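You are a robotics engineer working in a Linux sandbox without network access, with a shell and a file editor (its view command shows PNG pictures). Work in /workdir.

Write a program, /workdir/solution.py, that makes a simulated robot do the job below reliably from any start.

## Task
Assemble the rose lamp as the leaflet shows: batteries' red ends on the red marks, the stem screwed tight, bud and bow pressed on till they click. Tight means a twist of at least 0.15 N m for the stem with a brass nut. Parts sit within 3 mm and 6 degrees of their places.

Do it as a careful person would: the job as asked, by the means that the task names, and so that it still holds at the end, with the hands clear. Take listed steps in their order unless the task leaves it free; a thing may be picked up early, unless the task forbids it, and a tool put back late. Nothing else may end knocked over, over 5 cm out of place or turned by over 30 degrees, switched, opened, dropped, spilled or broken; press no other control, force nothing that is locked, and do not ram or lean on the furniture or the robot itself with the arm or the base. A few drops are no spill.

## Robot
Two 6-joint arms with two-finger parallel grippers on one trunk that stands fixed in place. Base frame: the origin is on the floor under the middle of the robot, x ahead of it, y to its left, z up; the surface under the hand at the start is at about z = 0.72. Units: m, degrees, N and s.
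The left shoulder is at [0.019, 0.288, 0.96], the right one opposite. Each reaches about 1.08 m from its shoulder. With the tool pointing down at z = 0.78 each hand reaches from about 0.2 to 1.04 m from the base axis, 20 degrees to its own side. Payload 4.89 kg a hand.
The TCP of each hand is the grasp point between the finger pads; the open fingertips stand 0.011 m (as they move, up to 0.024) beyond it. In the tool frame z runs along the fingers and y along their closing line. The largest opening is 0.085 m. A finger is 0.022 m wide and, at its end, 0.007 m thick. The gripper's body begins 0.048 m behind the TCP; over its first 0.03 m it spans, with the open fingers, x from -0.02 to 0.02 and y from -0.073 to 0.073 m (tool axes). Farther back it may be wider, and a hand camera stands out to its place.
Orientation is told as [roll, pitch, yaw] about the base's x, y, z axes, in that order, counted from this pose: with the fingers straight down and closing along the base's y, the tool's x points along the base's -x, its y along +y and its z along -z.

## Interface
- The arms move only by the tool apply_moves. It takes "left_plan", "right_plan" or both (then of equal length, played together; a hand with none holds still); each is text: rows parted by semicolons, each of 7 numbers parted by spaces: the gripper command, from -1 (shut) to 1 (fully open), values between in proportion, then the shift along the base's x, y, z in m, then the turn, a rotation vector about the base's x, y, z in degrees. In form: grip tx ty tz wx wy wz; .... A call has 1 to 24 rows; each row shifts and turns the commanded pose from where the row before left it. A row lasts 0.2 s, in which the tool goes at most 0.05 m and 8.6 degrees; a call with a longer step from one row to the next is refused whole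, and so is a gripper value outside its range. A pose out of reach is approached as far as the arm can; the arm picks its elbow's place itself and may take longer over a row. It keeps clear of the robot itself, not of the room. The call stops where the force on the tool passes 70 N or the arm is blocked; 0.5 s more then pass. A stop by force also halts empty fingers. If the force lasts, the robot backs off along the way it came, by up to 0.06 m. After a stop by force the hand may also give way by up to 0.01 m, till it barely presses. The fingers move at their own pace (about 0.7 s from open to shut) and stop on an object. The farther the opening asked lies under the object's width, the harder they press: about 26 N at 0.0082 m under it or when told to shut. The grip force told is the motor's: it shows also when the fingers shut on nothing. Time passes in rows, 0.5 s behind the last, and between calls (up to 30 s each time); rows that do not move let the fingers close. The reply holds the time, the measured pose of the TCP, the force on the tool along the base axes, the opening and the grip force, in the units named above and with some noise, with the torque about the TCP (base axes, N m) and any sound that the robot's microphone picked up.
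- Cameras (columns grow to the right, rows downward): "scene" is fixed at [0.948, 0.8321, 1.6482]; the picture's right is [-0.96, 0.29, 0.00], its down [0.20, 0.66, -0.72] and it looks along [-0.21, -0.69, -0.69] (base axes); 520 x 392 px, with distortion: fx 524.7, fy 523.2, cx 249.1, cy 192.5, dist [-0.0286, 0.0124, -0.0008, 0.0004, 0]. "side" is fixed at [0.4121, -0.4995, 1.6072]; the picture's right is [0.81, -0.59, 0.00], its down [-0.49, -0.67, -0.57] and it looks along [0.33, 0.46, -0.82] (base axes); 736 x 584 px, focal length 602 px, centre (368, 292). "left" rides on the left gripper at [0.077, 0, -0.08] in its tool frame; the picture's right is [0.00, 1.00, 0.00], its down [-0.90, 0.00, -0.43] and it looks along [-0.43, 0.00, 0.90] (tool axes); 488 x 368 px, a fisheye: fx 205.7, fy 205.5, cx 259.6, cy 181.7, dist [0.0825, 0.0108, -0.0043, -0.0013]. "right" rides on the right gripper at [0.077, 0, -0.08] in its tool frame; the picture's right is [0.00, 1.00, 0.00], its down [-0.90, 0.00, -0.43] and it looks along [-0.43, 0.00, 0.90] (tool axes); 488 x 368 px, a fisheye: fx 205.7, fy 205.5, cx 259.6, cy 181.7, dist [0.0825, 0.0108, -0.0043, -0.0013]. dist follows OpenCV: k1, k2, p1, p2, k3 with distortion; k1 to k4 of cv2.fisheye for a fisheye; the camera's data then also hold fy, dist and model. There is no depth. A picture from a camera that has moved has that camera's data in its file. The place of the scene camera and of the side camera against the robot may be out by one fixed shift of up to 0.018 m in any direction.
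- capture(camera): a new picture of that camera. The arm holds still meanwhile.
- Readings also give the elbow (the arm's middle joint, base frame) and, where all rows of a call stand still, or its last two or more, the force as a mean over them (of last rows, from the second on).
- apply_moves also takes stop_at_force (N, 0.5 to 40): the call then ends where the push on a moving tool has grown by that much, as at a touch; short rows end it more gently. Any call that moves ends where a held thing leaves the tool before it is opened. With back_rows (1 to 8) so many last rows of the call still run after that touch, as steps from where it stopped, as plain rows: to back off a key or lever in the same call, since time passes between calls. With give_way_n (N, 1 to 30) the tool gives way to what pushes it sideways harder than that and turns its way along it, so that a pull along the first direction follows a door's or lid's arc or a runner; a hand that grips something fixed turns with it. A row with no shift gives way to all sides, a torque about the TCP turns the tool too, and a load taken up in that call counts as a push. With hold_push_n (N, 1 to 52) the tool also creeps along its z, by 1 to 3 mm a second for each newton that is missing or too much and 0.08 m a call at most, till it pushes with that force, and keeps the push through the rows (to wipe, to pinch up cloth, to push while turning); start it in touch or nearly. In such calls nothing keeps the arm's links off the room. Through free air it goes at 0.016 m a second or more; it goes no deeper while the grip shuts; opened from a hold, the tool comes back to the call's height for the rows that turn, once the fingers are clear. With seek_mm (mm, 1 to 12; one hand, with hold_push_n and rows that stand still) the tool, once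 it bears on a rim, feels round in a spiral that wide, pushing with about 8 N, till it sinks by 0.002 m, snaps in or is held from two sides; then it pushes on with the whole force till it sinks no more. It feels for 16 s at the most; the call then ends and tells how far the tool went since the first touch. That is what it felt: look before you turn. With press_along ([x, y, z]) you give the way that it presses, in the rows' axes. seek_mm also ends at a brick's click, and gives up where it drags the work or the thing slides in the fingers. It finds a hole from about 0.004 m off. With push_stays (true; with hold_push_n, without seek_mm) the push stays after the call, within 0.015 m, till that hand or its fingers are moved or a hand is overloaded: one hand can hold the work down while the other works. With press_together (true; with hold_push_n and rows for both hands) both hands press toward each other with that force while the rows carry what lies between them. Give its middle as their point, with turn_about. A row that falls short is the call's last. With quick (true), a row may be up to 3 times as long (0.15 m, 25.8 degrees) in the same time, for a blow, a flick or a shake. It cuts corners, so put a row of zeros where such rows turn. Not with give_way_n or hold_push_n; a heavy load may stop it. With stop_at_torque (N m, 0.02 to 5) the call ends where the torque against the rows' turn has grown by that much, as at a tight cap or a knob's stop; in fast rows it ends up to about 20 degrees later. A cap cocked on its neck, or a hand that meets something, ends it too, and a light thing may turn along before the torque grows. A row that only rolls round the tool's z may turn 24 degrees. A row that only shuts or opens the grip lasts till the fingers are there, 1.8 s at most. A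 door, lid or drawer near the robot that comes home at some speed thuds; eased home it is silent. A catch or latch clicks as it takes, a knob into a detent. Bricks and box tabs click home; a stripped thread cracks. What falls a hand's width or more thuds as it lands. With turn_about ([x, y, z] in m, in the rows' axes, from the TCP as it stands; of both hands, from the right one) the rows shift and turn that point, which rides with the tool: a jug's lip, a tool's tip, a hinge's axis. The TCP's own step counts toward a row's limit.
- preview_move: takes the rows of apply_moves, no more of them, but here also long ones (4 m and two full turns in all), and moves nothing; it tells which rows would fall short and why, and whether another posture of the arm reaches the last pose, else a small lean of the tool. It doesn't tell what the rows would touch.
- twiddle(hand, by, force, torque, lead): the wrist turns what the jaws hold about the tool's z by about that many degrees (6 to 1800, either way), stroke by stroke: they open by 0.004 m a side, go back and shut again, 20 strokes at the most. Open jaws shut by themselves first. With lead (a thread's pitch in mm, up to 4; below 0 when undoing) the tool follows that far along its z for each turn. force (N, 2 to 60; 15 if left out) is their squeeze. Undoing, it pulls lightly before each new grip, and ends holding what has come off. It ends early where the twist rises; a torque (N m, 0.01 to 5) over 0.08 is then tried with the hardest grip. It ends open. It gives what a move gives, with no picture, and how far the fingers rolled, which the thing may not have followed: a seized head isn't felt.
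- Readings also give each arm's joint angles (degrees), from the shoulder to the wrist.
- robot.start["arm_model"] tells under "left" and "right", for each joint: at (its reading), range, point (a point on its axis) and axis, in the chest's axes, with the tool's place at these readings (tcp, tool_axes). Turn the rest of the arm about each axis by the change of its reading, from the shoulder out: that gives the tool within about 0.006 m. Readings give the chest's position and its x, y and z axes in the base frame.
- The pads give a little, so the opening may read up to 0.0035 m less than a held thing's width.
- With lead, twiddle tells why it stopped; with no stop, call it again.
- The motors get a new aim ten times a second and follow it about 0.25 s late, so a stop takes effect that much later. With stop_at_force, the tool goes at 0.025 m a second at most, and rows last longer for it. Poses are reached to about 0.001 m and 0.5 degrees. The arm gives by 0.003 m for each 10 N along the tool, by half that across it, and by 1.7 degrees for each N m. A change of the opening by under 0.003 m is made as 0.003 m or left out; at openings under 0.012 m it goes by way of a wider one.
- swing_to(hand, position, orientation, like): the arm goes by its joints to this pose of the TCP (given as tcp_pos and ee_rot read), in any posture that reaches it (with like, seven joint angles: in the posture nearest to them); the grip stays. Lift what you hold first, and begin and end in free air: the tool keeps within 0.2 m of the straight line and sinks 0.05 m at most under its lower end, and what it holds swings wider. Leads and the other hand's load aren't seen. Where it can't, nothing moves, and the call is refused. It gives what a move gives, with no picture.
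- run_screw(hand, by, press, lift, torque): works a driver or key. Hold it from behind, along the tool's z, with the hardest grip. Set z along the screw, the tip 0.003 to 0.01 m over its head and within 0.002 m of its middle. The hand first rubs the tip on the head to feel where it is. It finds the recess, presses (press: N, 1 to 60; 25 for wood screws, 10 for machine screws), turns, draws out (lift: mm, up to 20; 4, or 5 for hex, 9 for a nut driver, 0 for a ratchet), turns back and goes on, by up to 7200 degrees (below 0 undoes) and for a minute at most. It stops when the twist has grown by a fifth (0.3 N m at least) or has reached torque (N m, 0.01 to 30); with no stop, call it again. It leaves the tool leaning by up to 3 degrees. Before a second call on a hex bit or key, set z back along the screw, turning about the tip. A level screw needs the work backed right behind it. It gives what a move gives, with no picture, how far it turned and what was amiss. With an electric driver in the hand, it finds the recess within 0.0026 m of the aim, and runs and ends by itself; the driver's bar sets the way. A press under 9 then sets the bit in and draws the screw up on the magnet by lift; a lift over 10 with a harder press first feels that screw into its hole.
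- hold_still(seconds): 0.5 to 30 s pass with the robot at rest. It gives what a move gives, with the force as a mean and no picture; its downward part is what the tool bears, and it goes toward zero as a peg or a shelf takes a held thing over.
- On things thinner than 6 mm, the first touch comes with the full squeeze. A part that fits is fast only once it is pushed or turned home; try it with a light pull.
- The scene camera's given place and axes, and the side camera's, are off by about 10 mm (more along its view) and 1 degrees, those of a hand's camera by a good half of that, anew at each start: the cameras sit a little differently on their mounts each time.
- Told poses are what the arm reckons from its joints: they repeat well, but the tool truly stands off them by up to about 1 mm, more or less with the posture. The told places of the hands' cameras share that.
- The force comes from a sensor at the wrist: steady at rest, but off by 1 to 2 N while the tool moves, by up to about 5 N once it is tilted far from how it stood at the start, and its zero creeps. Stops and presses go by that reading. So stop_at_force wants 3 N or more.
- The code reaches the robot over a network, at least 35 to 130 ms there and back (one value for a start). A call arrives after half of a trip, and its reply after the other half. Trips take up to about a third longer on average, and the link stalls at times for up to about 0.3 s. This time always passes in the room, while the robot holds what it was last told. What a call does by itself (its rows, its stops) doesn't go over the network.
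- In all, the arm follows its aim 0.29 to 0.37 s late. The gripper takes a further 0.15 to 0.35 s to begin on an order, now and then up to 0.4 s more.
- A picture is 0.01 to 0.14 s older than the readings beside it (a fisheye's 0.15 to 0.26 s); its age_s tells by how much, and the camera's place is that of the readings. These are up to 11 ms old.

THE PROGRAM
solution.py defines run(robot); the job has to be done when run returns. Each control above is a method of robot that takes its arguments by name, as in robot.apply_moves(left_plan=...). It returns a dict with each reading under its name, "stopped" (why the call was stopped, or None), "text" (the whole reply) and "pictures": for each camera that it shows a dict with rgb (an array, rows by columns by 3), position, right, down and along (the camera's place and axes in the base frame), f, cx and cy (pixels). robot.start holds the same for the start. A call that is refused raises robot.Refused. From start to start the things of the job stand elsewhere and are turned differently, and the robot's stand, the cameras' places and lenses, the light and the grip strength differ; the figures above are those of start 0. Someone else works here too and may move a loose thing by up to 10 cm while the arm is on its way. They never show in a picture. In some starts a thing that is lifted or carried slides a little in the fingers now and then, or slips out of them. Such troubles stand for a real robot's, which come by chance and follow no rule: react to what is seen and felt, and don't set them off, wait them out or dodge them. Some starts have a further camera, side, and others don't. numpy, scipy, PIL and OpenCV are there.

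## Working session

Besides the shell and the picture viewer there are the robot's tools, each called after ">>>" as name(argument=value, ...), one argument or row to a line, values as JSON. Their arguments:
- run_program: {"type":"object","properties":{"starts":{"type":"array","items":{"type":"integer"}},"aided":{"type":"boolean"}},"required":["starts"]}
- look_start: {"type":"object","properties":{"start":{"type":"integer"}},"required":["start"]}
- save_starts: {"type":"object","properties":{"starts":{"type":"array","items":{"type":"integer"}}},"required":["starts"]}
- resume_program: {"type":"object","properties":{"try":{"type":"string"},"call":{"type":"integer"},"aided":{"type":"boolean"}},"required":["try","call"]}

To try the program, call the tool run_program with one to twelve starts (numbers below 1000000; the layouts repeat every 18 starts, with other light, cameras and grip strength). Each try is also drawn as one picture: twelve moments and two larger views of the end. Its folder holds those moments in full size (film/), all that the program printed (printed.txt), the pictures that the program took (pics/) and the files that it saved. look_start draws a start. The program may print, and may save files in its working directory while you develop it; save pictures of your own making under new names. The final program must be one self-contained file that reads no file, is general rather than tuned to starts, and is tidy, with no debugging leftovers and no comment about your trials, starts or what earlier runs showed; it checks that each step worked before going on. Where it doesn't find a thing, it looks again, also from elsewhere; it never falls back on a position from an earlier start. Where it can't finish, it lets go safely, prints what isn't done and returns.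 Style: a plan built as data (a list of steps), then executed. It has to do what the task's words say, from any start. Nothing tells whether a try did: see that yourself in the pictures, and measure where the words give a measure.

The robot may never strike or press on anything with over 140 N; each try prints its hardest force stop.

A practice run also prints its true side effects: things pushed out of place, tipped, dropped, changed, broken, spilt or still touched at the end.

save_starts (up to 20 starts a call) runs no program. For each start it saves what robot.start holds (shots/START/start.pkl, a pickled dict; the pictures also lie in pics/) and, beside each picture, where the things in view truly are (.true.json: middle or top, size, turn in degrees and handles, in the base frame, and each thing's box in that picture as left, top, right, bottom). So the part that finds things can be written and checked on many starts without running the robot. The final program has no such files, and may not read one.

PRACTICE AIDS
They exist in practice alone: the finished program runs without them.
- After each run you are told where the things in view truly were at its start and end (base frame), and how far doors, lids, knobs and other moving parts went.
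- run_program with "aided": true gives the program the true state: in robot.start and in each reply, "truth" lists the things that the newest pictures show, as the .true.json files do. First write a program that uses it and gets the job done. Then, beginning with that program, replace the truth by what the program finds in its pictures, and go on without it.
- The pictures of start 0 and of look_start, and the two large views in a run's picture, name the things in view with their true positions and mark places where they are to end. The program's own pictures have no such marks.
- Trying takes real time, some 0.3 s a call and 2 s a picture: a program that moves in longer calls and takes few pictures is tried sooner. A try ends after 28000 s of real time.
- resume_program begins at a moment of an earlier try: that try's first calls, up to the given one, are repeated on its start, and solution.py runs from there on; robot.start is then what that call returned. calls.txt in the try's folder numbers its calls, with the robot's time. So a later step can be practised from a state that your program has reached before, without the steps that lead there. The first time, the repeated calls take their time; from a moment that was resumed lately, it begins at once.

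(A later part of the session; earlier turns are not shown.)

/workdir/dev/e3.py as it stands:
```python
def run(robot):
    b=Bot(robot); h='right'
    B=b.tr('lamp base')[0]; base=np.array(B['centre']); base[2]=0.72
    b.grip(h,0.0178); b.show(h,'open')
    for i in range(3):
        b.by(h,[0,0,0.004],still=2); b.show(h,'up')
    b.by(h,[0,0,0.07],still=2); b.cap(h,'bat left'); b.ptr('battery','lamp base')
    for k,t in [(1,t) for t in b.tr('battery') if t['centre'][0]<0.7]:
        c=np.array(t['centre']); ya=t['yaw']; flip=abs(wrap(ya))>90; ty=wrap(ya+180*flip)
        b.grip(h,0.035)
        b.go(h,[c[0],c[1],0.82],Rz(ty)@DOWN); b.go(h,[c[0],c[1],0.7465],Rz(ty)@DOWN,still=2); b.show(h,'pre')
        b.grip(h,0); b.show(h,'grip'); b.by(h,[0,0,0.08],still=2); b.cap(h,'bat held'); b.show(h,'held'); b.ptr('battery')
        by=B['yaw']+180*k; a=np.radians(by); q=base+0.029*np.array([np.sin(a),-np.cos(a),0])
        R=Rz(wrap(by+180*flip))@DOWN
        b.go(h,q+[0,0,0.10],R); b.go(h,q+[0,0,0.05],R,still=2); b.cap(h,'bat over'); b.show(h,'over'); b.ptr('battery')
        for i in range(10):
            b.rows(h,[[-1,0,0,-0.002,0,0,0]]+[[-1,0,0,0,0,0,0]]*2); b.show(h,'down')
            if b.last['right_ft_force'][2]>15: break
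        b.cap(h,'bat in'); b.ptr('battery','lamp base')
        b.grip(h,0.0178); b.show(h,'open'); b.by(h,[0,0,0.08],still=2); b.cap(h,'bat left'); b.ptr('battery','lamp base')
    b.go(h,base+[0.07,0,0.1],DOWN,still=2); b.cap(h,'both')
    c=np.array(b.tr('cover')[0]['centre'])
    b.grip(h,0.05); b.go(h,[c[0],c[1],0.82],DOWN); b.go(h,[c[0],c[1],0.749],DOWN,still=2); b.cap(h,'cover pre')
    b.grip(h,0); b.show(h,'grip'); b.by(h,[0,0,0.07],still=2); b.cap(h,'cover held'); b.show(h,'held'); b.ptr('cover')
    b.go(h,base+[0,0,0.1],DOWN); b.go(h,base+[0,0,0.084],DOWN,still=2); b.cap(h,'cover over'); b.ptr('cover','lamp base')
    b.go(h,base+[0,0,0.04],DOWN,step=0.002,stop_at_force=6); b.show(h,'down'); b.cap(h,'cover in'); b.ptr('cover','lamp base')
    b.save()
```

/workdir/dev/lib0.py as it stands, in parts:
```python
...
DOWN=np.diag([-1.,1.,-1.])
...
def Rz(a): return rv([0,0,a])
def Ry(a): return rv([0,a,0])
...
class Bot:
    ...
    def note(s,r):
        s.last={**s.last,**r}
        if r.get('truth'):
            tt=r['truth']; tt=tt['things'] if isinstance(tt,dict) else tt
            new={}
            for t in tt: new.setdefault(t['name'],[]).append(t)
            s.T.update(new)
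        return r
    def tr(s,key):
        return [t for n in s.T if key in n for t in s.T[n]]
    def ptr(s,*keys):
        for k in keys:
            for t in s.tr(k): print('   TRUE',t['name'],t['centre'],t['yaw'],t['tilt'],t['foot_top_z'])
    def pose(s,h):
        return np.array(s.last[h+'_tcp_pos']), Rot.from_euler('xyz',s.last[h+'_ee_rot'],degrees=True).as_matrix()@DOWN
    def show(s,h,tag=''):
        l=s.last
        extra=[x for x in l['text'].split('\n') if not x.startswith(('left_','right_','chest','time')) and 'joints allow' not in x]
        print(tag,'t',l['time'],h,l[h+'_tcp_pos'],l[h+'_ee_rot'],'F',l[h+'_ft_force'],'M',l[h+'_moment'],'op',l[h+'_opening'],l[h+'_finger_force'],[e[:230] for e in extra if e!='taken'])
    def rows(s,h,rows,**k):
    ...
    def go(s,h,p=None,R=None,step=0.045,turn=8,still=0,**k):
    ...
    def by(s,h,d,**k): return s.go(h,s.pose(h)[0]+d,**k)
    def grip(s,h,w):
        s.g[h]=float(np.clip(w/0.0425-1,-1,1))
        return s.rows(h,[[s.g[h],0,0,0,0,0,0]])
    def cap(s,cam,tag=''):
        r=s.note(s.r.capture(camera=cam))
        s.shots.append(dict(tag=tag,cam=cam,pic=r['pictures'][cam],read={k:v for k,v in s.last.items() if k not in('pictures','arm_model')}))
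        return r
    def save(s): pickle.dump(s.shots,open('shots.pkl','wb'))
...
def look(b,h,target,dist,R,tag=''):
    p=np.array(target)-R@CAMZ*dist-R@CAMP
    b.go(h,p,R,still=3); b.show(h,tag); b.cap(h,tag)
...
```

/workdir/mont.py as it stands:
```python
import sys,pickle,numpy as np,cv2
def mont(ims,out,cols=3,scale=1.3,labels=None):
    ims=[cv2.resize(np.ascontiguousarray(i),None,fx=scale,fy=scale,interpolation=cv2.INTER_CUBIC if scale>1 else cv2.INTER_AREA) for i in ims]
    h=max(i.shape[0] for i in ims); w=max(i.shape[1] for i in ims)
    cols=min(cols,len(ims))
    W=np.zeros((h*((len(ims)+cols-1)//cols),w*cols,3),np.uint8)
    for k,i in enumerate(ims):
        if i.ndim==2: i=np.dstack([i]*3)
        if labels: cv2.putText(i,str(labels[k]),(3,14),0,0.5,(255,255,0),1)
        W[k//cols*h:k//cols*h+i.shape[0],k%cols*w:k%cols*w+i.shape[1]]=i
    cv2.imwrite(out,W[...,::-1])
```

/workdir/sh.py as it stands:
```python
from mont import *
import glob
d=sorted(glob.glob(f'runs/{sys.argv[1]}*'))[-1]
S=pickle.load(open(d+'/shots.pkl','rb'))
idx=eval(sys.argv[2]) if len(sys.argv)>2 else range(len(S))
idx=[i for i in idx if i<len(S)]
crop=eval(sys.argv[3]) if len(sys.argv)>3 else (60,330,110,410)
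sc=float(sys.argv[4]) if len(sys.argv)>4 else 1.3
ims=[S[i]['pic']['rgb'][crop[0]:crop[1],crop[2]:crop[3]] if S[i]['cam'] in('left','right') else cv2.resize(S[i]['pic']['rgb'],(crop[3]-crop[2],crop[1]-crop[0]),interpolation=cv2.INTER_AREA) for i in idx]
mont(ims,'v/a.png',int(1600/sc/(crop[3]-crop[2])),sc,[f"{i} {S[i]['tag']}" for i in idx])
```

View /workdir/v/a.png

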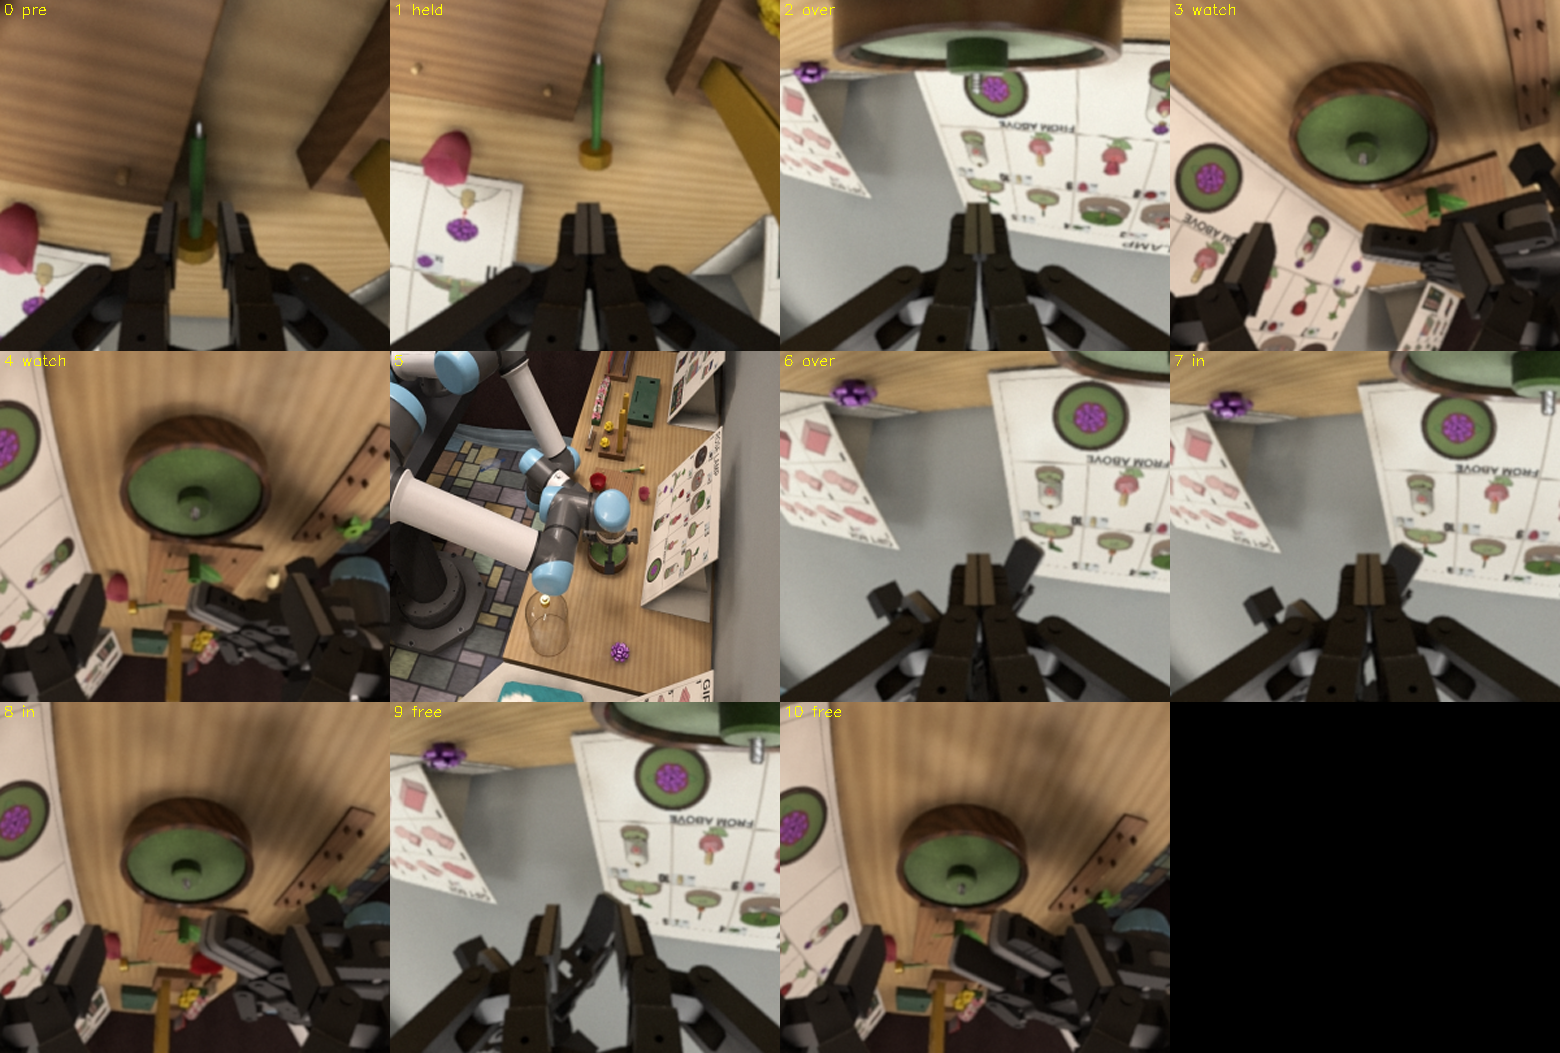

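```bash
cd /workdir && cat > dev/e5.py <<'E'
def run(robot):
  b=Bot(robot); h='left'
  try:
    base=np.array([0.8183,-0.086,0.72])
    c=np.array([0.84,0.244,0.729]); a=Rz(14)@Ry(-8)@[-1,0,0]
    R=Rz(14)@Ry(-32)@DOWN
    g=c-a*0.010
    p=g-R[:,2]*0.0235+R[:,1]*0.0035
    b.grip(h,0.016); b.go(h,p+[0,0,0.06],R); b.go(h,p,R,step=0.005,stop_at_force=8); b.show(h,'pre'); b.cap(h,'pre')
    b.grip(h,0); b.show(h,'grip'); p0,R0=b.pose(h)
    b.by(h,[0,-0.01,0.1],still=2); b.cap(h,'held'); b.ptr('brass'); b.show(h)
    assert b.last['left_opening']>0.003
    p0,R0=b.pose(h); ct=R0.T@(b.tr('brass')[0]['centre']-p0); 
    R=Rz(-25)@Ry(-66)@DOWN
    b.go(h,[0.76,0.08,0.9]); b.go(h,[0.76,0.0,0.9],R)
    tg=base+[0,0,0.05+0.0425+0.006]
    b.go(h,tg-R@ct+[0,0,0.02],R);b.go(h,tg-R@ct,R,still=2); b.show(h,'over'); b.cap(h,'over');  b.ptr('brass')
    for RR in (Rz(100)@Ry(-30)@DOWN,):
        look(b,'right',base+[0,-0.02,0.05],0.22,RR,'watch')
    b.cap('side')
    e=tg-b.tr('brass')[0]['centre']; assert np.linalg.norm(e)<0.01
    b.by(h,e,still=2); b.cap(h,'over'); b.ptr('brass')
    b.by(h,[0,0,-0.02],step=0.001,stop_at_force=4); b.show(h,'down'); b.cap(h,'in'); b.cap('right','in'); b.ptr('brass','base')
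    b.grip(h,0.03); b.show(h,'open'); b.note(robot.hold_still(seconds=2)); b.cap(h,'free'); b.cap('right','free'); b.ptr('brass','base')
  finally:
    b.save()
E
cat dev/lib0.py dev/e5.py > solution.py
```

```text
(no output)
```

>>> resume_program(
  try="005_start2",
  call=122,
  aided=true,
)

```text
start 2: the program crashed; ended at 196 s after 15 calls; force stops 0; side effects: none; picture: runs/007_start2/film.png
truly, at the start (base frame, m): round lamp base middle [0.818, -0.086, 0.745], turned -92.0 degrees; white battery with a red end middle [0.751, -0.229, 0.727], turned 37.0 degrees; white battery with a red end middle [0.628, 0.011, 0.727], turned -11.0 degrees; moss green cover middle [0.861, -0.225, 0.729], turned 90.0 degrees; sleeve with two leaves middle [0.797, 0.04, 0.747], turned 160.0 degrees; pale green calyx middle [0.628, -0.048, 0.728], turned 7.0 degrees; wide red petal cup middle [0.739, 0.145, 0.747], turned -42.0 degrees; narrow pink petal cup middle [0.896, 0.141, 0.739], turned -63.0 degrees; clear dome middle [0.709, -0.353, 0.813], turned 159.0 degrees; stem with a brass nut middle [0.84, 0.244, 0.729], turned -100.0 degrees; cream light bud middle [0.669, 0.09, 0.729], turned -161.0 degrees; purple rosette bow middle [0.902, -0.354, 0.732], turned -80.0 degrees; gold grooved post middle [0.785, 0.305, 0.812], turned -180.0 degrees; yellow posy middle [0.73, 0.305, 0.754], turned -90.0 degrees; white name card middle [0.67, 0.345, 0.745], turned -90.0 degrees; gold grooved post middle [0.785, 0.385, 0.812], turned -180.0 degrees
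truly, at the end (base frame, m): round lamp base middle [0.818, -0.086, 0.745], turned -92.0 degrees; moss green cover middle [0.819, -0.086, 0.752], turned 90.0 degrees; sleeve with two leaves middle [0.797, 0.038, 0.747], turned 167.0 degrees; pale green calyx middle [0.628, -0.048, 0.728], turned 7.0 degrees; wide red petal cup middle [0.695, 0.149, 0.738], turned -49.0 degrees; narrow pink petal cup middle [0.896, 0.141, 0.739], turned -63.0 degrees; clear dome middle [0.709, -0.353, 0.813], turned 159.0 degrees; stem with a brass nut middle [0.754, 0.06, 0.739], turned 118.0 degrees; cream light bud middle [0.669, 0.09, 0.729], turned -161.0 degrees; purple rosette bow middle [0.902, -0.354, 0.732], turned -80.0 degrees; rose lamp leaflet middle [1.034, -0.01, 0.853], turned -90.0 degrees; gold grooved post middle [0.785, 0.305, 0.813], turned -179.0 degrees; yellow posy middle [0.73, 0.305, 0.754], turned -90.0 degrees; folded teal t-shirt middle [0.75, -0.572, 0.751], turned -89.0 degrees; folded teal t-shirt middle [0.754, -0.579, 0.73], turned -91.0 degrees
pre t 182.7 left [0.8372, 0.2466, 0.7499] [0.2, -32.0, 14.1] F [-1.4, 1.1, 1.2] M [-0.16, -0.05, -0.09] op 0.0157 0.1 []
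grip t 184.0 left [0.8372, 0.2467, 0.7499] [0.2, -32.0, 14.1] F [-1.4, 1.5, 1.4] M [-0.17, -0.06, -0.09] op 0.0067 26.1 []
   TRUE stem with a brass nut [0.839, 0.238, 0.829] -145.0 98 [0.809, 0.848]
 t 185.8 left [0.8368, 0.2368, 0.8498] [0.2, -32.0, 14.1] F [-1.8, 1.5, -0.4] M [-0.18, -0.18, -0.13] op 0.0067 26.4 []
over t 192.4 left [0.8068, -0.0805, 0.8341] [0.0, -65.9, -25.0] F [-0.7, 2.8, 1.8] M [-0.01, 0.17, -0.27] op 0.0 22.3 []
   TRUE stem with a brass nut [0.754, 0.06, 0.739] 118.0 98 [0.714, 0.763]
watch t 196.3 right [0.8303, -0.1793, 0.8646] [0.1, -30.3, 99.6] F [-1.1, -1.1, 0.9] M [0.06, -0.12, -0.11] op 0.0851 0.0 []
Traceback (most recent call last):
  File "solution.py", line 82, in run
    e=tg-b.tr('brass')[0]['centre']; assert np.linalg.norm(e)<0.01
                                            ^^^^^^^^^^^^^^^^^^^^^^
AssertionError
```

```bash
cd /workdir && tail -7 runs/007*/calls.txt; python3 sh.py 007
```

```text
131 189.8 s apply_moves
132 191.1 s apply_moves
133 192.4 s apply_moves
134 192.4 s capture
135 196.3 s apply_moves
136 196.4 s capture
137 196.5 s capture
```

View /workdir/v/a.png

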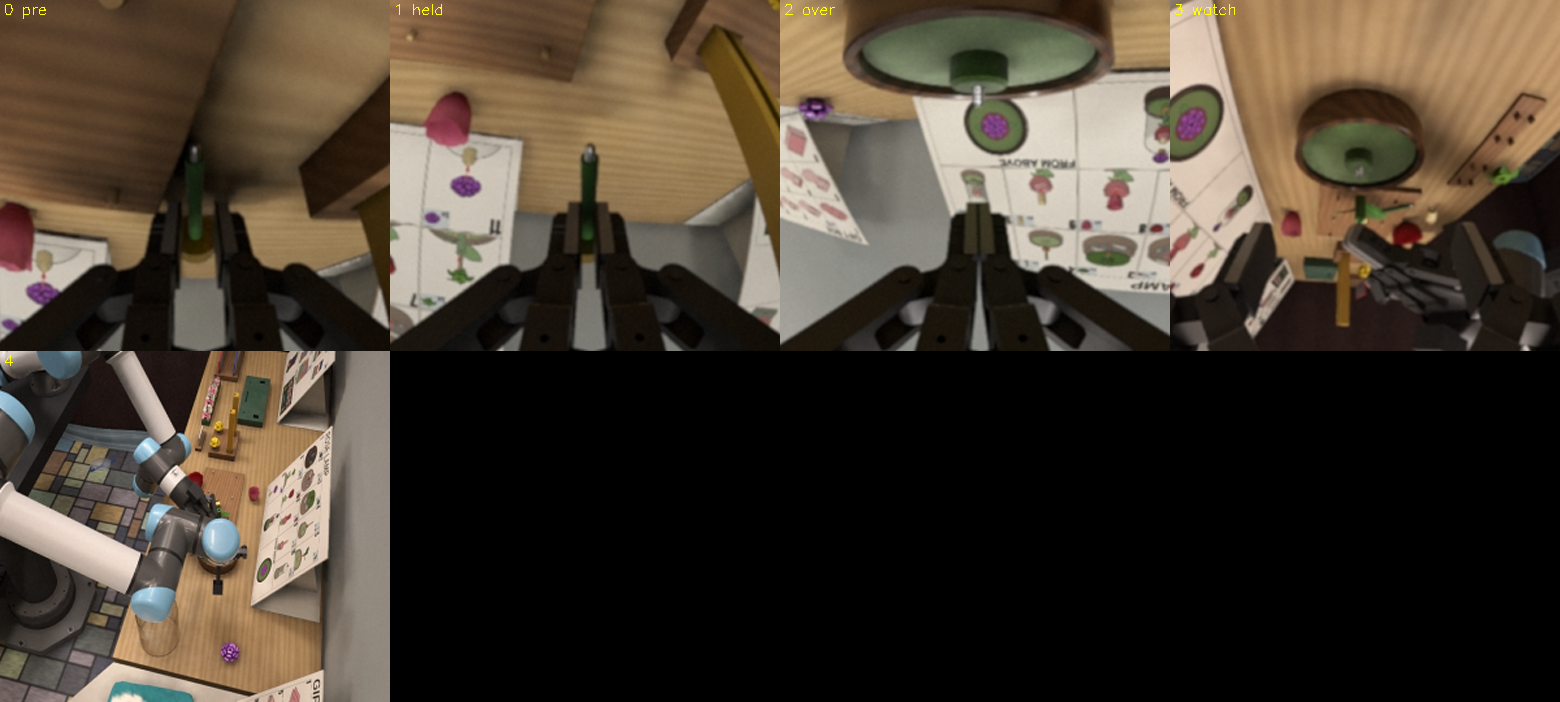

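```bash
cd /workdir && python3 - <<'E'
s=open('dev/lib0.py').read()
s=s.replace("        s.last={**s.last,**r}\n","        s.last={**s.last,**r}\n        extra=[x[:260] for x in r['text'].split('\\n') if not x.startswith(('left_','right_','chest','time','taken')) and 'joints allow' not in x]\n        if extra: print('  >>',r.get('time'),extra)\n")
s=s.replace(",[e[:230] for e in extra if e!='taken'])",")")
open('dev/lib0.py','w').write(s)
s=open('dev/e5.py').read()
s=s.replace("g=c-a*0.010","g=c-a*0.035").replace("p=g-R[:,2]*0.0235+R[:,1]*0.0035","p=g-R[:,2]*0.018").replace("b.grip(h,0.016)","b.grip(h,0.033)").replace("b.grip(h,0.03);","b.grip(h,0.05);")
open('dev/e5.py','w').write(s)
E
cat dev/lib0.py dev/e5.py > solution.py
```

```text
(no output)
```

>>> resume_program(
  try="005_start2",
  call=122,
  aided=true,
)

```text
start 2: the program ran to its end; ended at 207 s after 24 calls; force stops 0; side effects: none; picture: runs/008_start2/film.png
truly, at the start (base frame, m): round lamp base middle [0.818, -0.086, 0.745], turned -92.0 degrees; white battery with a red end middle [0.751, -0.229, 0.727], turned 37.0 degrees; white battery with a red end middle [0.628, 0.011, 0.727], turned -11.0 degrees; moss green cover middle [0.861, -0.225, 0.729], turned 90.0 degrees; sleeve with two leaves middle [0.797, 0.04, 0.747], turned 160.0 degrees; pale green calyx middle [0.628, -0.048, 0.728], turned 7.0 degrees; wide red petal cup middle [0.739, 0.145, 0.747], turned -42.0 degrees; narrow pink petal cup middle [0.896, 0.141, 0.739], turned -63.0 degrees; clear dome middle [0.709, -0.353, 0.813], turned 159.0 degrees; stem with a brass nut middle [0.84, 0.244, 0.729], turned -100.0 degrees; cream light bud middle [0.669, 0.09, 0.729], turned -161.0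 degrees; purple rosette bow middle [0.902, -0.354, 0.732], turned -80.0 degrees; gold grooved post middle [0.785, 0.305, 0.812], turned -180.0 degrees; yellow posy middle [0.73, 0.305, 0.754], turned -90.0 degrees; white name card middle [0.67, 0.345, 0.745], turned -90.0 degrees; gold grooved post middle [0.785, 0.385, 0.812], turned -180.0 degrees
truly, at the end (base frame, m): round lamp base middle [0.818, -0.086, 0.745], turned -92.0 degrees; moss green cover middle [0.819, -0.086, 0.752], turned 90.0 degrees; sleeve with two leaves middle [0.797, 0.04, 0.747], turned 160.0 degrees; pale green calyx middle [0.628, -0.048, 0.728], turned 7.0 degrees; wide red petal cup middle [0.739, 0.145, 0.747], turned -42.0 degrees; narrow pink petal cup middle [0.896, 0.141, 0.739], turned -63.0 degrees; clear dome middle [0.709, -0.353, 0.813], turned 159.0 degrees; stem with a brass nut middle [0.825, -0.108, 0.758], turned -62.0 degrees; cream light bud middle [0.669, 0.09, 0.729], turned -161.0 degrees; purple rosette bow middle [0.902, -0.354, 0.732], turned -80.0 degrees; rose lamp leaflet middle [1.034, -0.01, 0.853], turned -90.0 degrees; gold grooved post middle [0.785, 0.305, 0.812], turned -180.0 degrees; yellow posy middle [0.73, 0.305, 0.754], turned -90.0 degrees; folded teal t-shirt middle [0.75, -0.572, 0.751], turned -89.0 degrees; folded teal t-shirt middle [0.754, -0.579, 0.73], turned -91.0 degrees
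pre t 182.7 left [0.8644, 0.2505, 0.7492] [-0.1, -31.8, 13.9] F [-0.9, 1.4, 1.3] M [-0.2, 0.01, -0.1] op 0.0333 0.0
grip t 184.0 left [0.8644, 0.2505, 0.7491] [-0.1, -31.8, 13.9] F [-1.0, 1.2, 1.4] M [-0.14, 0.01, -0.06] op 0.0253 26.5
   TRUE stem with a brass nut [0.84, 0.234, 0.828] -103.0 98 [0.807, 0.85]
 t 185.7 left [0.8641, 0.2402, 0.8491] [-0.1, -31.8, 13.9] F [-1.3, 1.5, -0.3] M [-0.17, -0.13, -0.12] op 0.0253 27.0
over t 192.2 left [0.8265, -0.0891, 0.8492] [-0.7, -65.9, -24.2] F [-1.2, 2.7, 1.3] M [0.0, 0.11, -0.22] op 0.0253 26.6
   TRUE stem with a brass nut [0.818, -0.085, 0.818] 177.0 132 [0.778, 0.858]
watch t 196.2 right [0.8309, -0.1791, 0.8649] [-0.1, -30.0, 100.4] F [-1.1, -0.9, 0.6] M [0.04, -0.13, -0.09] op 0.0851 0.0
   TRUE stem with a brass nut [0.818, -0.086, 0.819] 177.0 132 [0.779, 0.859]
down t 202.6 left [0.8269, -0.0905, 0.8308] [-0.7, -66.0, -24.2] F [-0.4, 2.6, 1.2] M [0.0, 0.16, -0.26] op 0.0253 26.7
   TRUE stem with a brass nut [0.818, -0.087, 0.8] 177.0 132 [0.76, 0.84]
   TRUE round lamp base [0.818, -0.086, 0.745] -92.0 0 [0.72, 0.77]
open t 204.2 left [0.8269, -0.0905, 0.8308] [-0.7, -65.9, -24.2] F [-0.4, 2.6, 1.6] M [0.0, 0.16, -0.26] op 0.0499 0.0
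   TRUE stem with a brass nut [0.825, -0.108, 0.758] -62.0 93 [0.74, 0.776]
   TRUE round lamp base [0.818, -0.086, 0.745] -92.0 0 [0.72, 0.77]
```

```bash
cd /workdir && tail -7 runs/008*/calls.txt; python3 sh.py 008
```

```text
140 202.6 s apply_moves
141 202.6 s capture
142 202.7 s capture
143 204.2 s apply_moves
144 206.8 s hold_still
145 206.8 s capture
146 206.9 s capture
```

View /workdir/v/a.png

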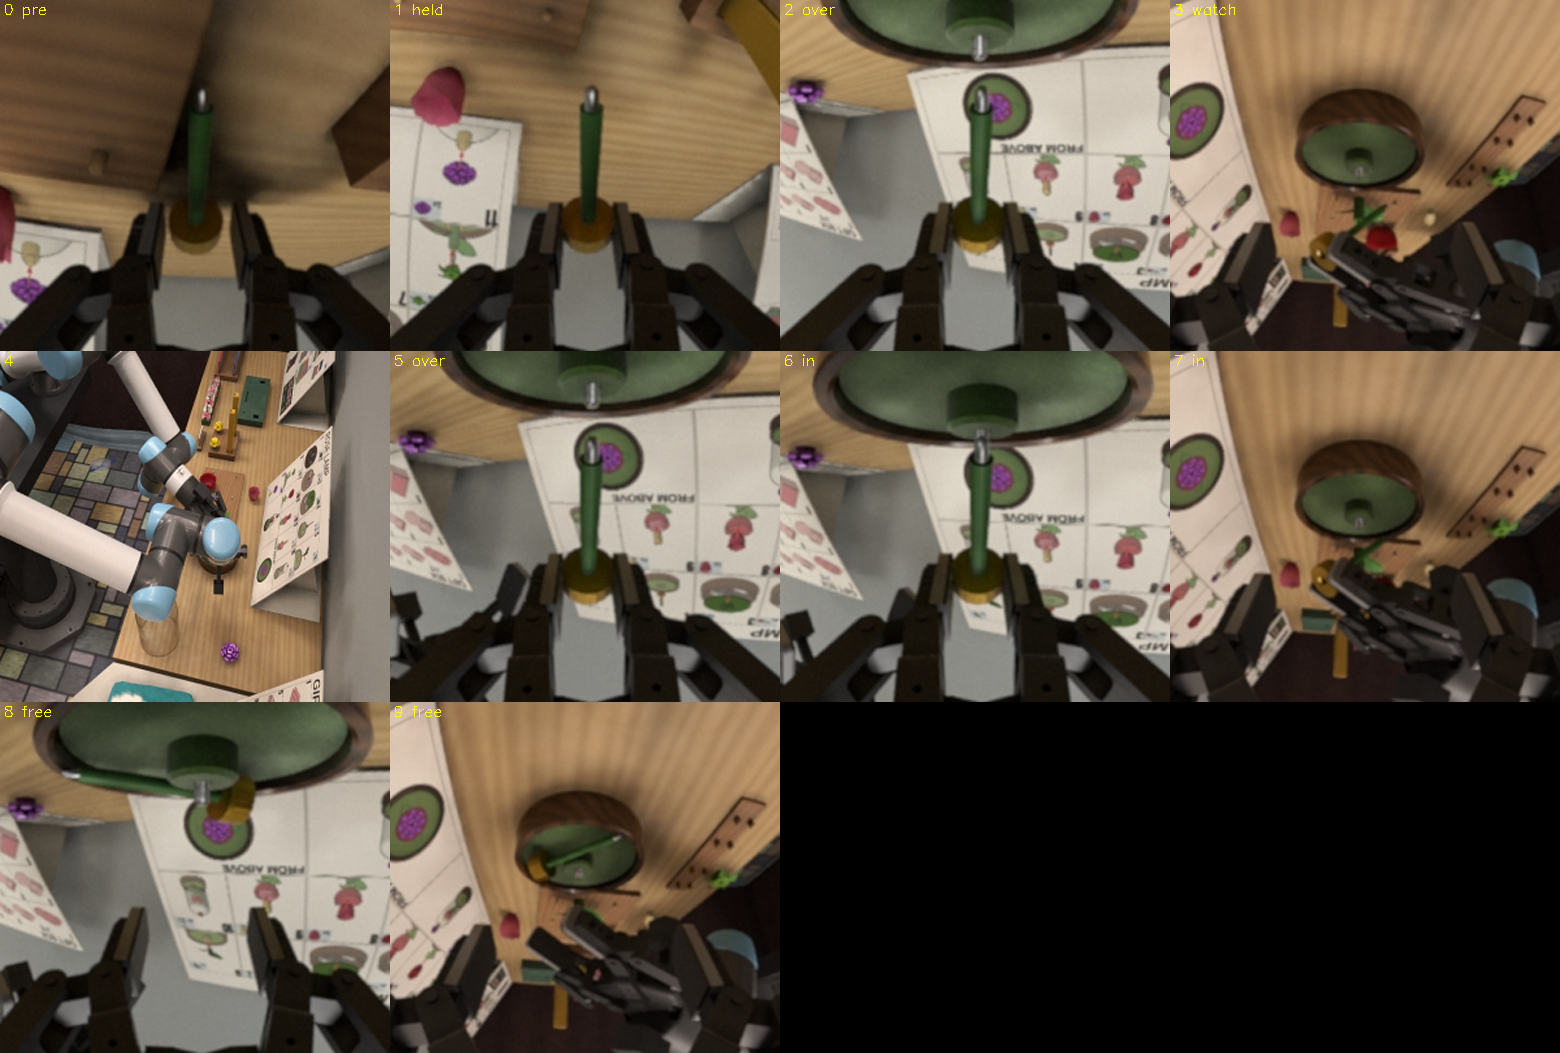

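```bash
cd /workdir && cat > dev/kin.py <<'E'
def unit(v): return v/(np.linalg.norm(v,axis=-1,keepdims=True)+1e-12)
def posture(h,p,R):
    m=np.array([1,1 if h=='right' else -1,1.])
    z=R[:,2]*m; x=R[:,0]*m; S=np.array([0.06,-0.42,0.96]); W=p*m-0.242*z; D=W-S
    q1=np.arctan2(D[1],D[0])-np.arcsin(0.134/np.hypot(D[0],D[1])); n=np.array([-np.sin(q1),np.cos(q1),0])
    u=unit(np.cross(z,n)); V=W-0.1*u-0.134*n
    q7=np.degrees(np.arctan2(np.cross(-u,x)@z,-u@x))
    return dict(q1=np.degrees(q1),reach=np.linalg.norm(V-S),q6=np.degrees(np.arccos(z@n)),q7=q7,V=V*m)
E
python3 -c "
exec(open('dev/lib0.py').read()); exec(open('dev/kin.py').read())
np.set_printoptions(precision=3,suppress=True)
for s in pickle.load(open('runs/008_start2/shots.pkl','rb'))[:4]:
    h=s['cam']; r=s['read']; print(r[h+'_joint angles'],posture(h,np.array(r[h+'_tcp_pos']),Rot.from_euler('xyz',r[h+'_ee_rot'],degrees=True).as_matrix()@DOWN))
for hd in range(-100,40,20):
    print(hd,{k:np.round(v,3) for k,v in posture('left',np.array([0.81,-0.08,0.79]),Rz(hd)@Ry(-66)@Rz(180)@DOWN).items()})
"; sed -n 123,131p runs/008*/calls.txt
```

```text
[5.5, 55.8, 0.0, 82.9, 169.1, 100.0, 16.6] {'q1': np.float64(5.465544500524195), 'reach': np.float64(0.6126811118597812), 'q6': np.float64(99.96743716851812), 'q7': np.float64(16.626889131837462), 'V': array([0.667, 0.362, 0.904])}
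[6.3, 46.6, 0.0, 82.6, 159.4, 100.4, 17.3] {'q1': np.float64(6.309336427847698), 'reach': np.float64(0.6143730004334581), 'q6': np.float64(100.3930195672373), 'q7': np.float64(17.367149749229355), 'V': array([0.669, 0.353, 1.004])}
[25.3, 64.3, 0.0, 73.0, 203.2, 90.3, 0.4] {'q1': np.float64(25.298601388922144), 'reach': np.float64(0.656976097619397), 'q6': np.float64(90.3028521037515), 'q7': np.float64(0.44857577283980293), 'V': array([0.647, 0.143, 0.857])}
[-0.9, 50.3, 0.0, 61.6, 105.6, 60.6, -102.9] {'q1': np.float64(-0.8824490788563536), 'reach': np.float64(0.7022737574678252), 'q6': np.float64(60.61484328969429), 'q7': np.float64(-102.91772090513811), 'V': array([ 0.751, -0.431,  1.086])}
-100 {'q1': np.float64(10.492), 'reach': np.float64(0.73), 'q6': np.float64(24.005), 'q7': np.float64(91.209), 'V': array([0.774, 0.288, 0.887])}
-80 {'q1': np.float64(11.556), 'reach': np.float64(0.69), 'q6': np.float64(31.826), 'q7': np.float64(134.165), 'V': array([0.723, 0.284, 0.825])}
-60 {'q1': np.float64(14.879), 'reach': np.float64(0.663), 'q6': np.float64(49.659), 'q7': np.float64(157.782), 'V': array([0.682, 0.255, 0.804])}
-40 {'q1': np.float64(20.319), 'reach': np.float64(0.647), 'q6': np.float64(72.081), 'q7': np.float64(171.723), 'V': array([0.647, 0.203, 0.798])}
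-20 {'q1': np.float64(26.826), 'reach': np.float64(0.655), 'q6': np.float64(96.234), 'q7': np.float64(-177.212), 'V': array([0.626, 0.134, 0.797])}
0 {'q1': np.float64(32.781), 'reach': np.float64(0.687), 'q6': np.float64(119.645), 'q7': np.float64(-165.322), 'V': array([0.622, 0.058, 0.8  ])}
20 {'q1': np.float64(36.954), 'reach': np.float64(0.731), 'q6': np.float64(139.975), 'q7': np.float64(-147.986), 'V': array([ 0.632, -0.011,  0.811])}
123 177.7 s apply_moves
124 179.4 s apply_moves
125 182.7 s apply_moves
126 182.7 s capture
127 184.0 s apply_moves
128 185.7 s apply_moves
129 185.8 s capture
130 187.5 s apply_moves
131 189.6 s apply_moves
```

```bash
cd /workdir && cat > dev/e6.py <<'E'
def run(robot):
  b=Bot(robot); h='left'
  try:
    base=np.array([0.8183,-0.086,0.72])
    p0,R0=b.pose(h); ct=R0.T@(b.tr('brass')[0]['centre']-p0); 
    R=Rz(100)@Ry(66)@DOWN
    b.go(h,[0.8,0.08,0.9]); b.go(h,[0.8,-0.05,0.9],Rz(100)@Ry(20)@DOWN); b.go(h,None,R)
    tg=base+[0,0,0.05+0.0425+0.004]
    b.go(h,tg-R@ct+[0,0,0.02],R);b.go(h,tg-R@ct,R,still=2); b.show(h,'over'); b.cap(h,'over');  b.ptr('brass')
    b.go('right',[0.78,-0.22,1.0],Rz(100)@Ry(-30)@DOWN)
    look(b,'right',base+[0,-0.01,0.05],0.17,Rz(120)@Ry(-35)@DOWN,'watch')
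    b.cap('side')
    e=tg-b.tr('brass')[0]['centre']; assert np.linalg.norm(e)<0.01
    b.by(h,e,still=2); b.cap(h,'over'); b.ptr('brass')
    b.by(h,[0,0,-0.02],step=0.001,stop_at_force=4); b.show(h,'down'); b.cap(h,'in'); b.cap('right','in'); b.ptr('brass','base')
    b.grip(h,0.05); b.show(h,'open'); b.note(robot.hold_still(seconds=2)); b.cap(h,'free'); b.cap('right','free'); b.ptr('brass','base')
  finally:
    b.save()
E
cat dev/lib0.py dev/e6.py > solution.py
```

```text
(no output)
```

>>> resume_program(
  try="008_start2",
  call=129,
  aided=true,
)

```text
start 2: the program crashed; ended at 201 s after 10 calls; force stops 0; side effects: fb post2 is still touched; rl stem is still touched; picture: runs/009_start2/film.png
truly, at the start (base frame, m): round lamp base middle [0.818, -0.086, 0.745], turned -92.0 degrees; white battery with a red end middle [0.751, -0.229, 0.727], turned 37.0 degrees; white battery with a red end middle [0.628, 0.011, 0.727], turned -11.0 degrees; moss green cover middle [0.861, -0.225, 0.729], turned 90.0 degrees; sleeve with two leaves middle [0.797, 0.04, 0.747], turned 160.0 degrees; pale green calyx middle [0.628, -0.048, 0.728], turned 7.0 degrees; wide red petal cup middle [0.739, 0.145, 0.747], turned -42.0 degrees; narrow pink petal cup middle [0.896, 0.141, 0.739], turned -63.0 degrees; clear dome middle [0.709, -0.353, 0.813], turned 159.0 degrees; stem with a brass nut middle [0.84, 0.244, 0.729], turned -100.0 degrees; cream light bud middle [0.669, 0.09, 0.729], turned -161.0 degrees; purple rosette bow middle [0.902, -0.354, 0.732], turned -80.0 degrees; gold grooved post middle [0.785, 0.305, 0.812], turned -180.0 degrees; yellow posy middle [0.73, 0.305, 0.754], turned -90.0 degrees; white name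 card middle [0.67, 0.345, 0.745], turned -90.0 degrees; gold grooved post middle [0.785, 0.385, 0.812], turned -180.0 degrees
truly, at the end (base frame, m): round lamp base middle [0.818, -0.086, 0.745], turned -92.0 degrees; moss green cover middle [0.819, -0.086, 0.752], turned 90.0 degrees; sleeve with two leaves middle [0.797, 0.04, 0.747], turned 160.0 degrees; pale green calyx middle [0.628, -0.048, 0.728], turned 7.0 degrees; wide red petal cup middle [0.739, 0.145, 0.747], turned -42.0 degrees; narrow pink petal cup middle [0.896, 0.141, 0.739], turned -63.0 degrees; clear dome middle [0.709, -0.353, 0.813], turned 159.0 degrees; stem with a brass nut middle [0.808, -0.091, 0.84], turned 85.0 degrees; cream light bud middle [0.669, 0.09, 0.729], turned -161.0 degrees; purple rosette bow middle [0.902, -0.354, 0.732], turned -80.0 degrees; rose lamp leaflet middle [1.034, -0.01, 0.853], turned -90.0 degrees; gold grooved post middle [0.787, 0.305, 0.813], turned -180.0 degrees; white name card middle [0.67, 0.345, 0.745], turned -90.0 degrees
  >> 193.8 ['the left forearm leant on something, up to 33 N', 'hardest press of base, trunk or arm so far: 33 N']
  >> 195.6 ['the left forearm leant on something, up to 72 N', 'hardest press of base, trunk or arm so far: 52 N', 'stops so far: 1', 'stopped in row 3 (left hand): the arm was blocked (forearm on something outside); the commanded pose is now the measured one']
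over t 195.6 left [0.8062, -0.074, 0.8125] [-2.4, 66.0, 97.8] F [1.6, 1.1, -0.9] M [-0.05, 0.02, -0.23] op 0.0253 26.5
   TRUE stem with a brass nut [0.808, -0.09, 0.84] 85.0 1 [0.797, 0.883]
  >> 199.0 ['hardest press of base, trunk or arm so far: 52 N', 'stops so far: 1']
  >> 201.3 ['hardest press of base, trunk or arm so far: 52 N', 'stops so far: 1']
watch t 201.3 right [0.838, -0.1297, 0.8327] [0.1, -34.9, 120.1] F [-0.9, -0.6, 1.4] M [-0.05, -0.14, -0.1] op 0.0851 0.1
Traceback (most recent call last):
  File "solution.py", line 76, in run
    e=tg-b.tr('brass')[0]['centre']; assert np.linalg.norm(e)<0.01
                                            ^^^^^^^^^^^^^^^^^^^^^^
AssertionError
```

```bash
cd /workdir && tail -7 runs/009*/calls.txt; python3 sh.py 009
```

```text
133 193.8 s apply_moves
134 195.6 s apply_moves
135 195.7 s capture
136 199.0 s apply_moves
137 201.3 s apply_moves
138 201.4 s capture
139 201.4 s capture
```

View /workdir/v/a.png

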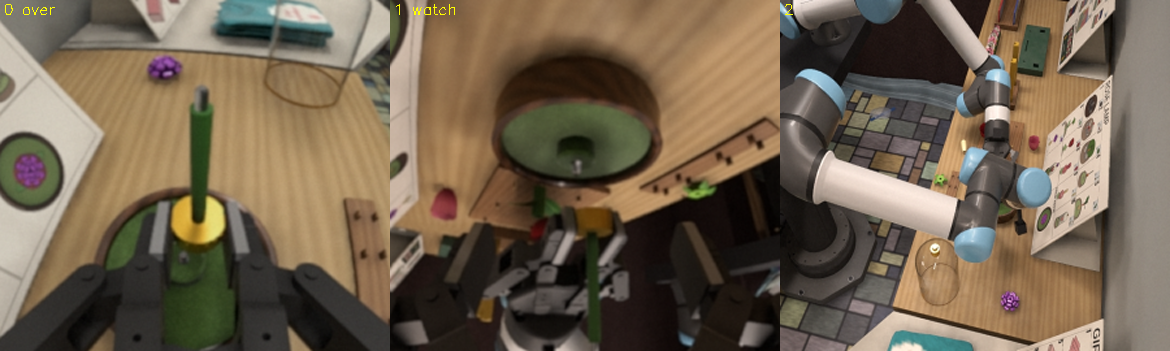

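```bash
cd /workdir && sed -i 's/R=Rz(100)@Ry(66)/R=Rz(133)@Ry(66)/; s/Rz(100)@Ry(20)/Rz(125)@Ry(20)/' dev/e6.py && cat dev/lib0.py dev/e6.py > solution.py
```

```text
(no output)
```

>>> resume_program(
  try="008_start2",
  call=129,
  aided=true,
)

```text
start 2: the program ran to its end; ended at 210 s after 19 calls; force stops 0; side effects: none; picture: runs/010_start2/film.png
truly, at the start (base frame, m): round lamp base middle [0.818, -0.086, 0.745], turned -92.0 degrees; white battery with a red end middle [0.751, -0.229, 0.727], turned 37.0 degrees; white battery with a red end middle [0.628, 0.011, 0.727], turned -11.0 degrees; moss green cover middle [0.861, -0.225, 0.729], turned 90.0 degrees; sleeve with two leaves middle [0.797, 0.04, 0.747], turned 160.0 degrees; pale green calyx middle [0.628, -0.048, 0.728], turned 7.0 degrees; wide red petal cup middle [0.739, 0.145, 0.747], turned -42.0 degrees; narrow pink petal cup middle [0.896, 0.141, 0.739], turned -63.0 degrees; clear dome middle [0.709, -0.353, 0.813], turned 159.0 degrees; stem with a brass nut middle [0.84, 0.244, 0.729], turned -100.0 degrees; cream light bud middle [0.669, 0.09, 0.729], turned -161.0 degrees; purple rosette bow middle [0.902, -0.354, 0.732], turned -80.0 degrees; gold grooved post middle [0.785, 0.305, 0.812], turned -180.0 degrees; yellow posy middle [0.73, 0.305, 0.754], turned -90.0 degrees; white name card middle [0.67, 0.345, 0.745], turned -90.0 degrees; gold grooved post middle [0.785, 0.385, 0.812], turned -180.0 degrees
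truly, at the end (base frame, m): round lamp base middle [0.818, -0.086, 0.745], turned -92.0 degrees; moss green cover middle [0.819, -0.086, 0.752], turned 90.0 degrees; sleeve with two leaves middle [0.797, 0.04, 0.747], turned 160.0 degrees; pale green calyx middle [0.628, -0.048, 0.728], turned 7.0 degrees; wide red petal cup middle [0.739, 0.145, 0.747], turned -42.0 degrees; narrow pink petal cup middle [0.896, 0.141, 0.739], turned -63.0 degrees; clear dome middle [0.709, -0.353, 0.813], turned 159.0 degrees; stem with a brass nut middle [0.818, -0.086, 0.809], turned 117.0 degrees; cream light bud middle [0.669, 0.09, 0.729], turned -161.0 degrees; purple rosette bow middle [0.902, -0.354, 0.732], turned -80.0 degrees; rose lamp leaflet middle [1.034, -0.01, 0.853], turned -90.0 degrees; gold grooved post middle [0.785, 0.305, 0.812], turned -180.0 degrees; yellow posy middle [0.73, 0.305, 0.754], turned -90.0 degrees; white name card middle [0.67, 0.345, 0.745], turned -90.0 degrees
over t 195.7 left [0.8057, -0.073, 0.7881] [-0.2, 66.1, 133.2] F [-0.2, 2.3, 0.7] M [0.03, 0.07, -0.17] op 0.0253 26.8
   TRUE stem with a brass nut [0.817, -0.085, 0.815] 118.0 0 [0.773, 0.858]
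watch t 201.4 right [0.8369, -0.1296, 0.8323] [0.0, -34.8, 120.1] F [-0.9, -0.7, 0.9] M [0.0, -0.11, -0.1] op 0.0851 0.0
   TRUE stem with a brass nut [0.819, -0.087, 0.816] 118.0 0 [0.774, 0.859]
  >> 205.8 ["stopped in row 12 (left hand): the force on the tool changed by as much as was asked; the commanded pose now lies on the row's line, as far along as the tool got"]
down t 205.8 left [0.8074, -0.0742, 0.782] [-0.1, 66.2, 133.2] F [-0.4, 1.8, 1.7] M [0.02, 0.0, -0.09] op 0.0253 26.5
   TRUE stem with a brass nut [0.818, -0.086, 0.809] 117.0 0 [0.767, 0.852]
   TRUE round lamp base [0.818, -0.086, 0.745] -92.0 0 [0.72, 0.77]
open t 207.2 left [0.8074, -0.0742, 0.782] [-0.1, 66.2, 133.2] F [-0.4, 1.9, 1.0] M [0.05, 0.02, -0.1] op 0.0499 0.0
   TRUE stem with a brass nut [0.818, -0.086, 0.809] 117.0 0 [0.767, 0.852]
   TRUE round lamp base [0.818, -0.086, 0.745] -92.0 0 [0.72, 0.77]
```

```bash
cd /workdir && tail -7 runs/010*/calls.txt; python3 sh.py 010
```

```text
142 205.8 s apply_moves
143 205.9 s capture
144 205.9 s capture
145 207.2 s apply_moves
146 209.8 s hold_still
147 209.8 s capture
148 209.9 s capture
```

View /workdir/v/a.png

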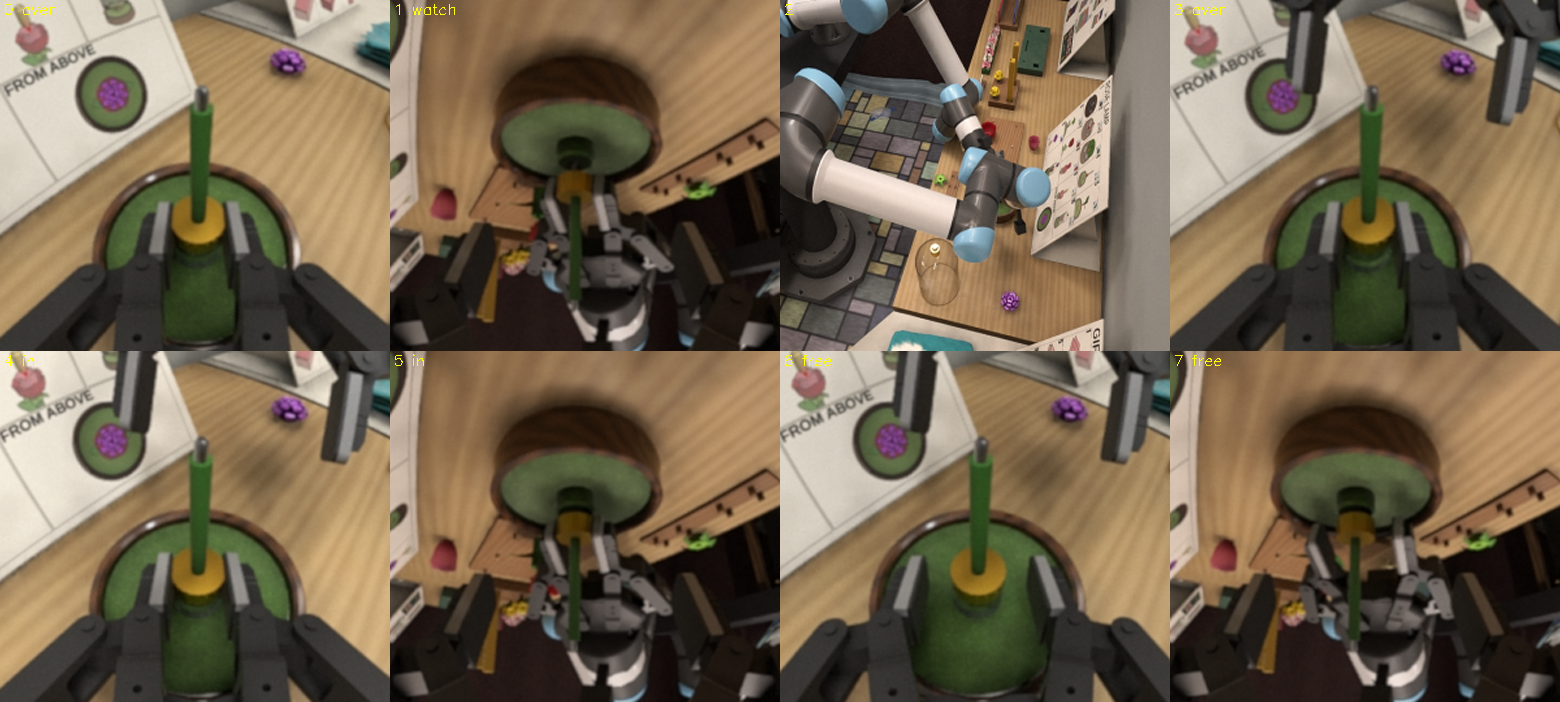

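```bash
cd /workdir && cat > dev/e7.py <<'E'
def run(robot):
  b=Bot(robot); h='left'
  try:
    base=np.array([0.8185,-0.086,0.72])
    b.by('right',[0,-0.03,0.07])
    p0,R0=b.pose(h); b.by(h,-R0[:,2]*0.06+[0,0,0.02]); b.by(h,[-0.1,0.1,0.15]); b.go(h,[0.55,0.3,1.03],Rz(60)@DOWN)
    h='right'
    b.go(h,base+[0,0,0.18],DOWN); b.grip(h,0.036)
    b.go(h,base+[0,0,0.076],DOWN,step=0.005,stop_at_force=4,still=2); b.show(h,'at nut'); b.cap(h,'nut'); b.ptr('brass','base')
    for i in range(3):
        r=b.note(robot.twiddle(hand=h,by=720,force=15,torque=0.2,lead=1.0)); b.show(h,'tw'); b.cap(h,'tw'); b.ptr('brass','base','cover')
  finally:
    b.save()
E
sed -i 's/x\[:260\]/x[:400]/' dev/lib0.py; cat dev/lib0.py dev/e7.py > solution.py
```

```text
(no output)
```

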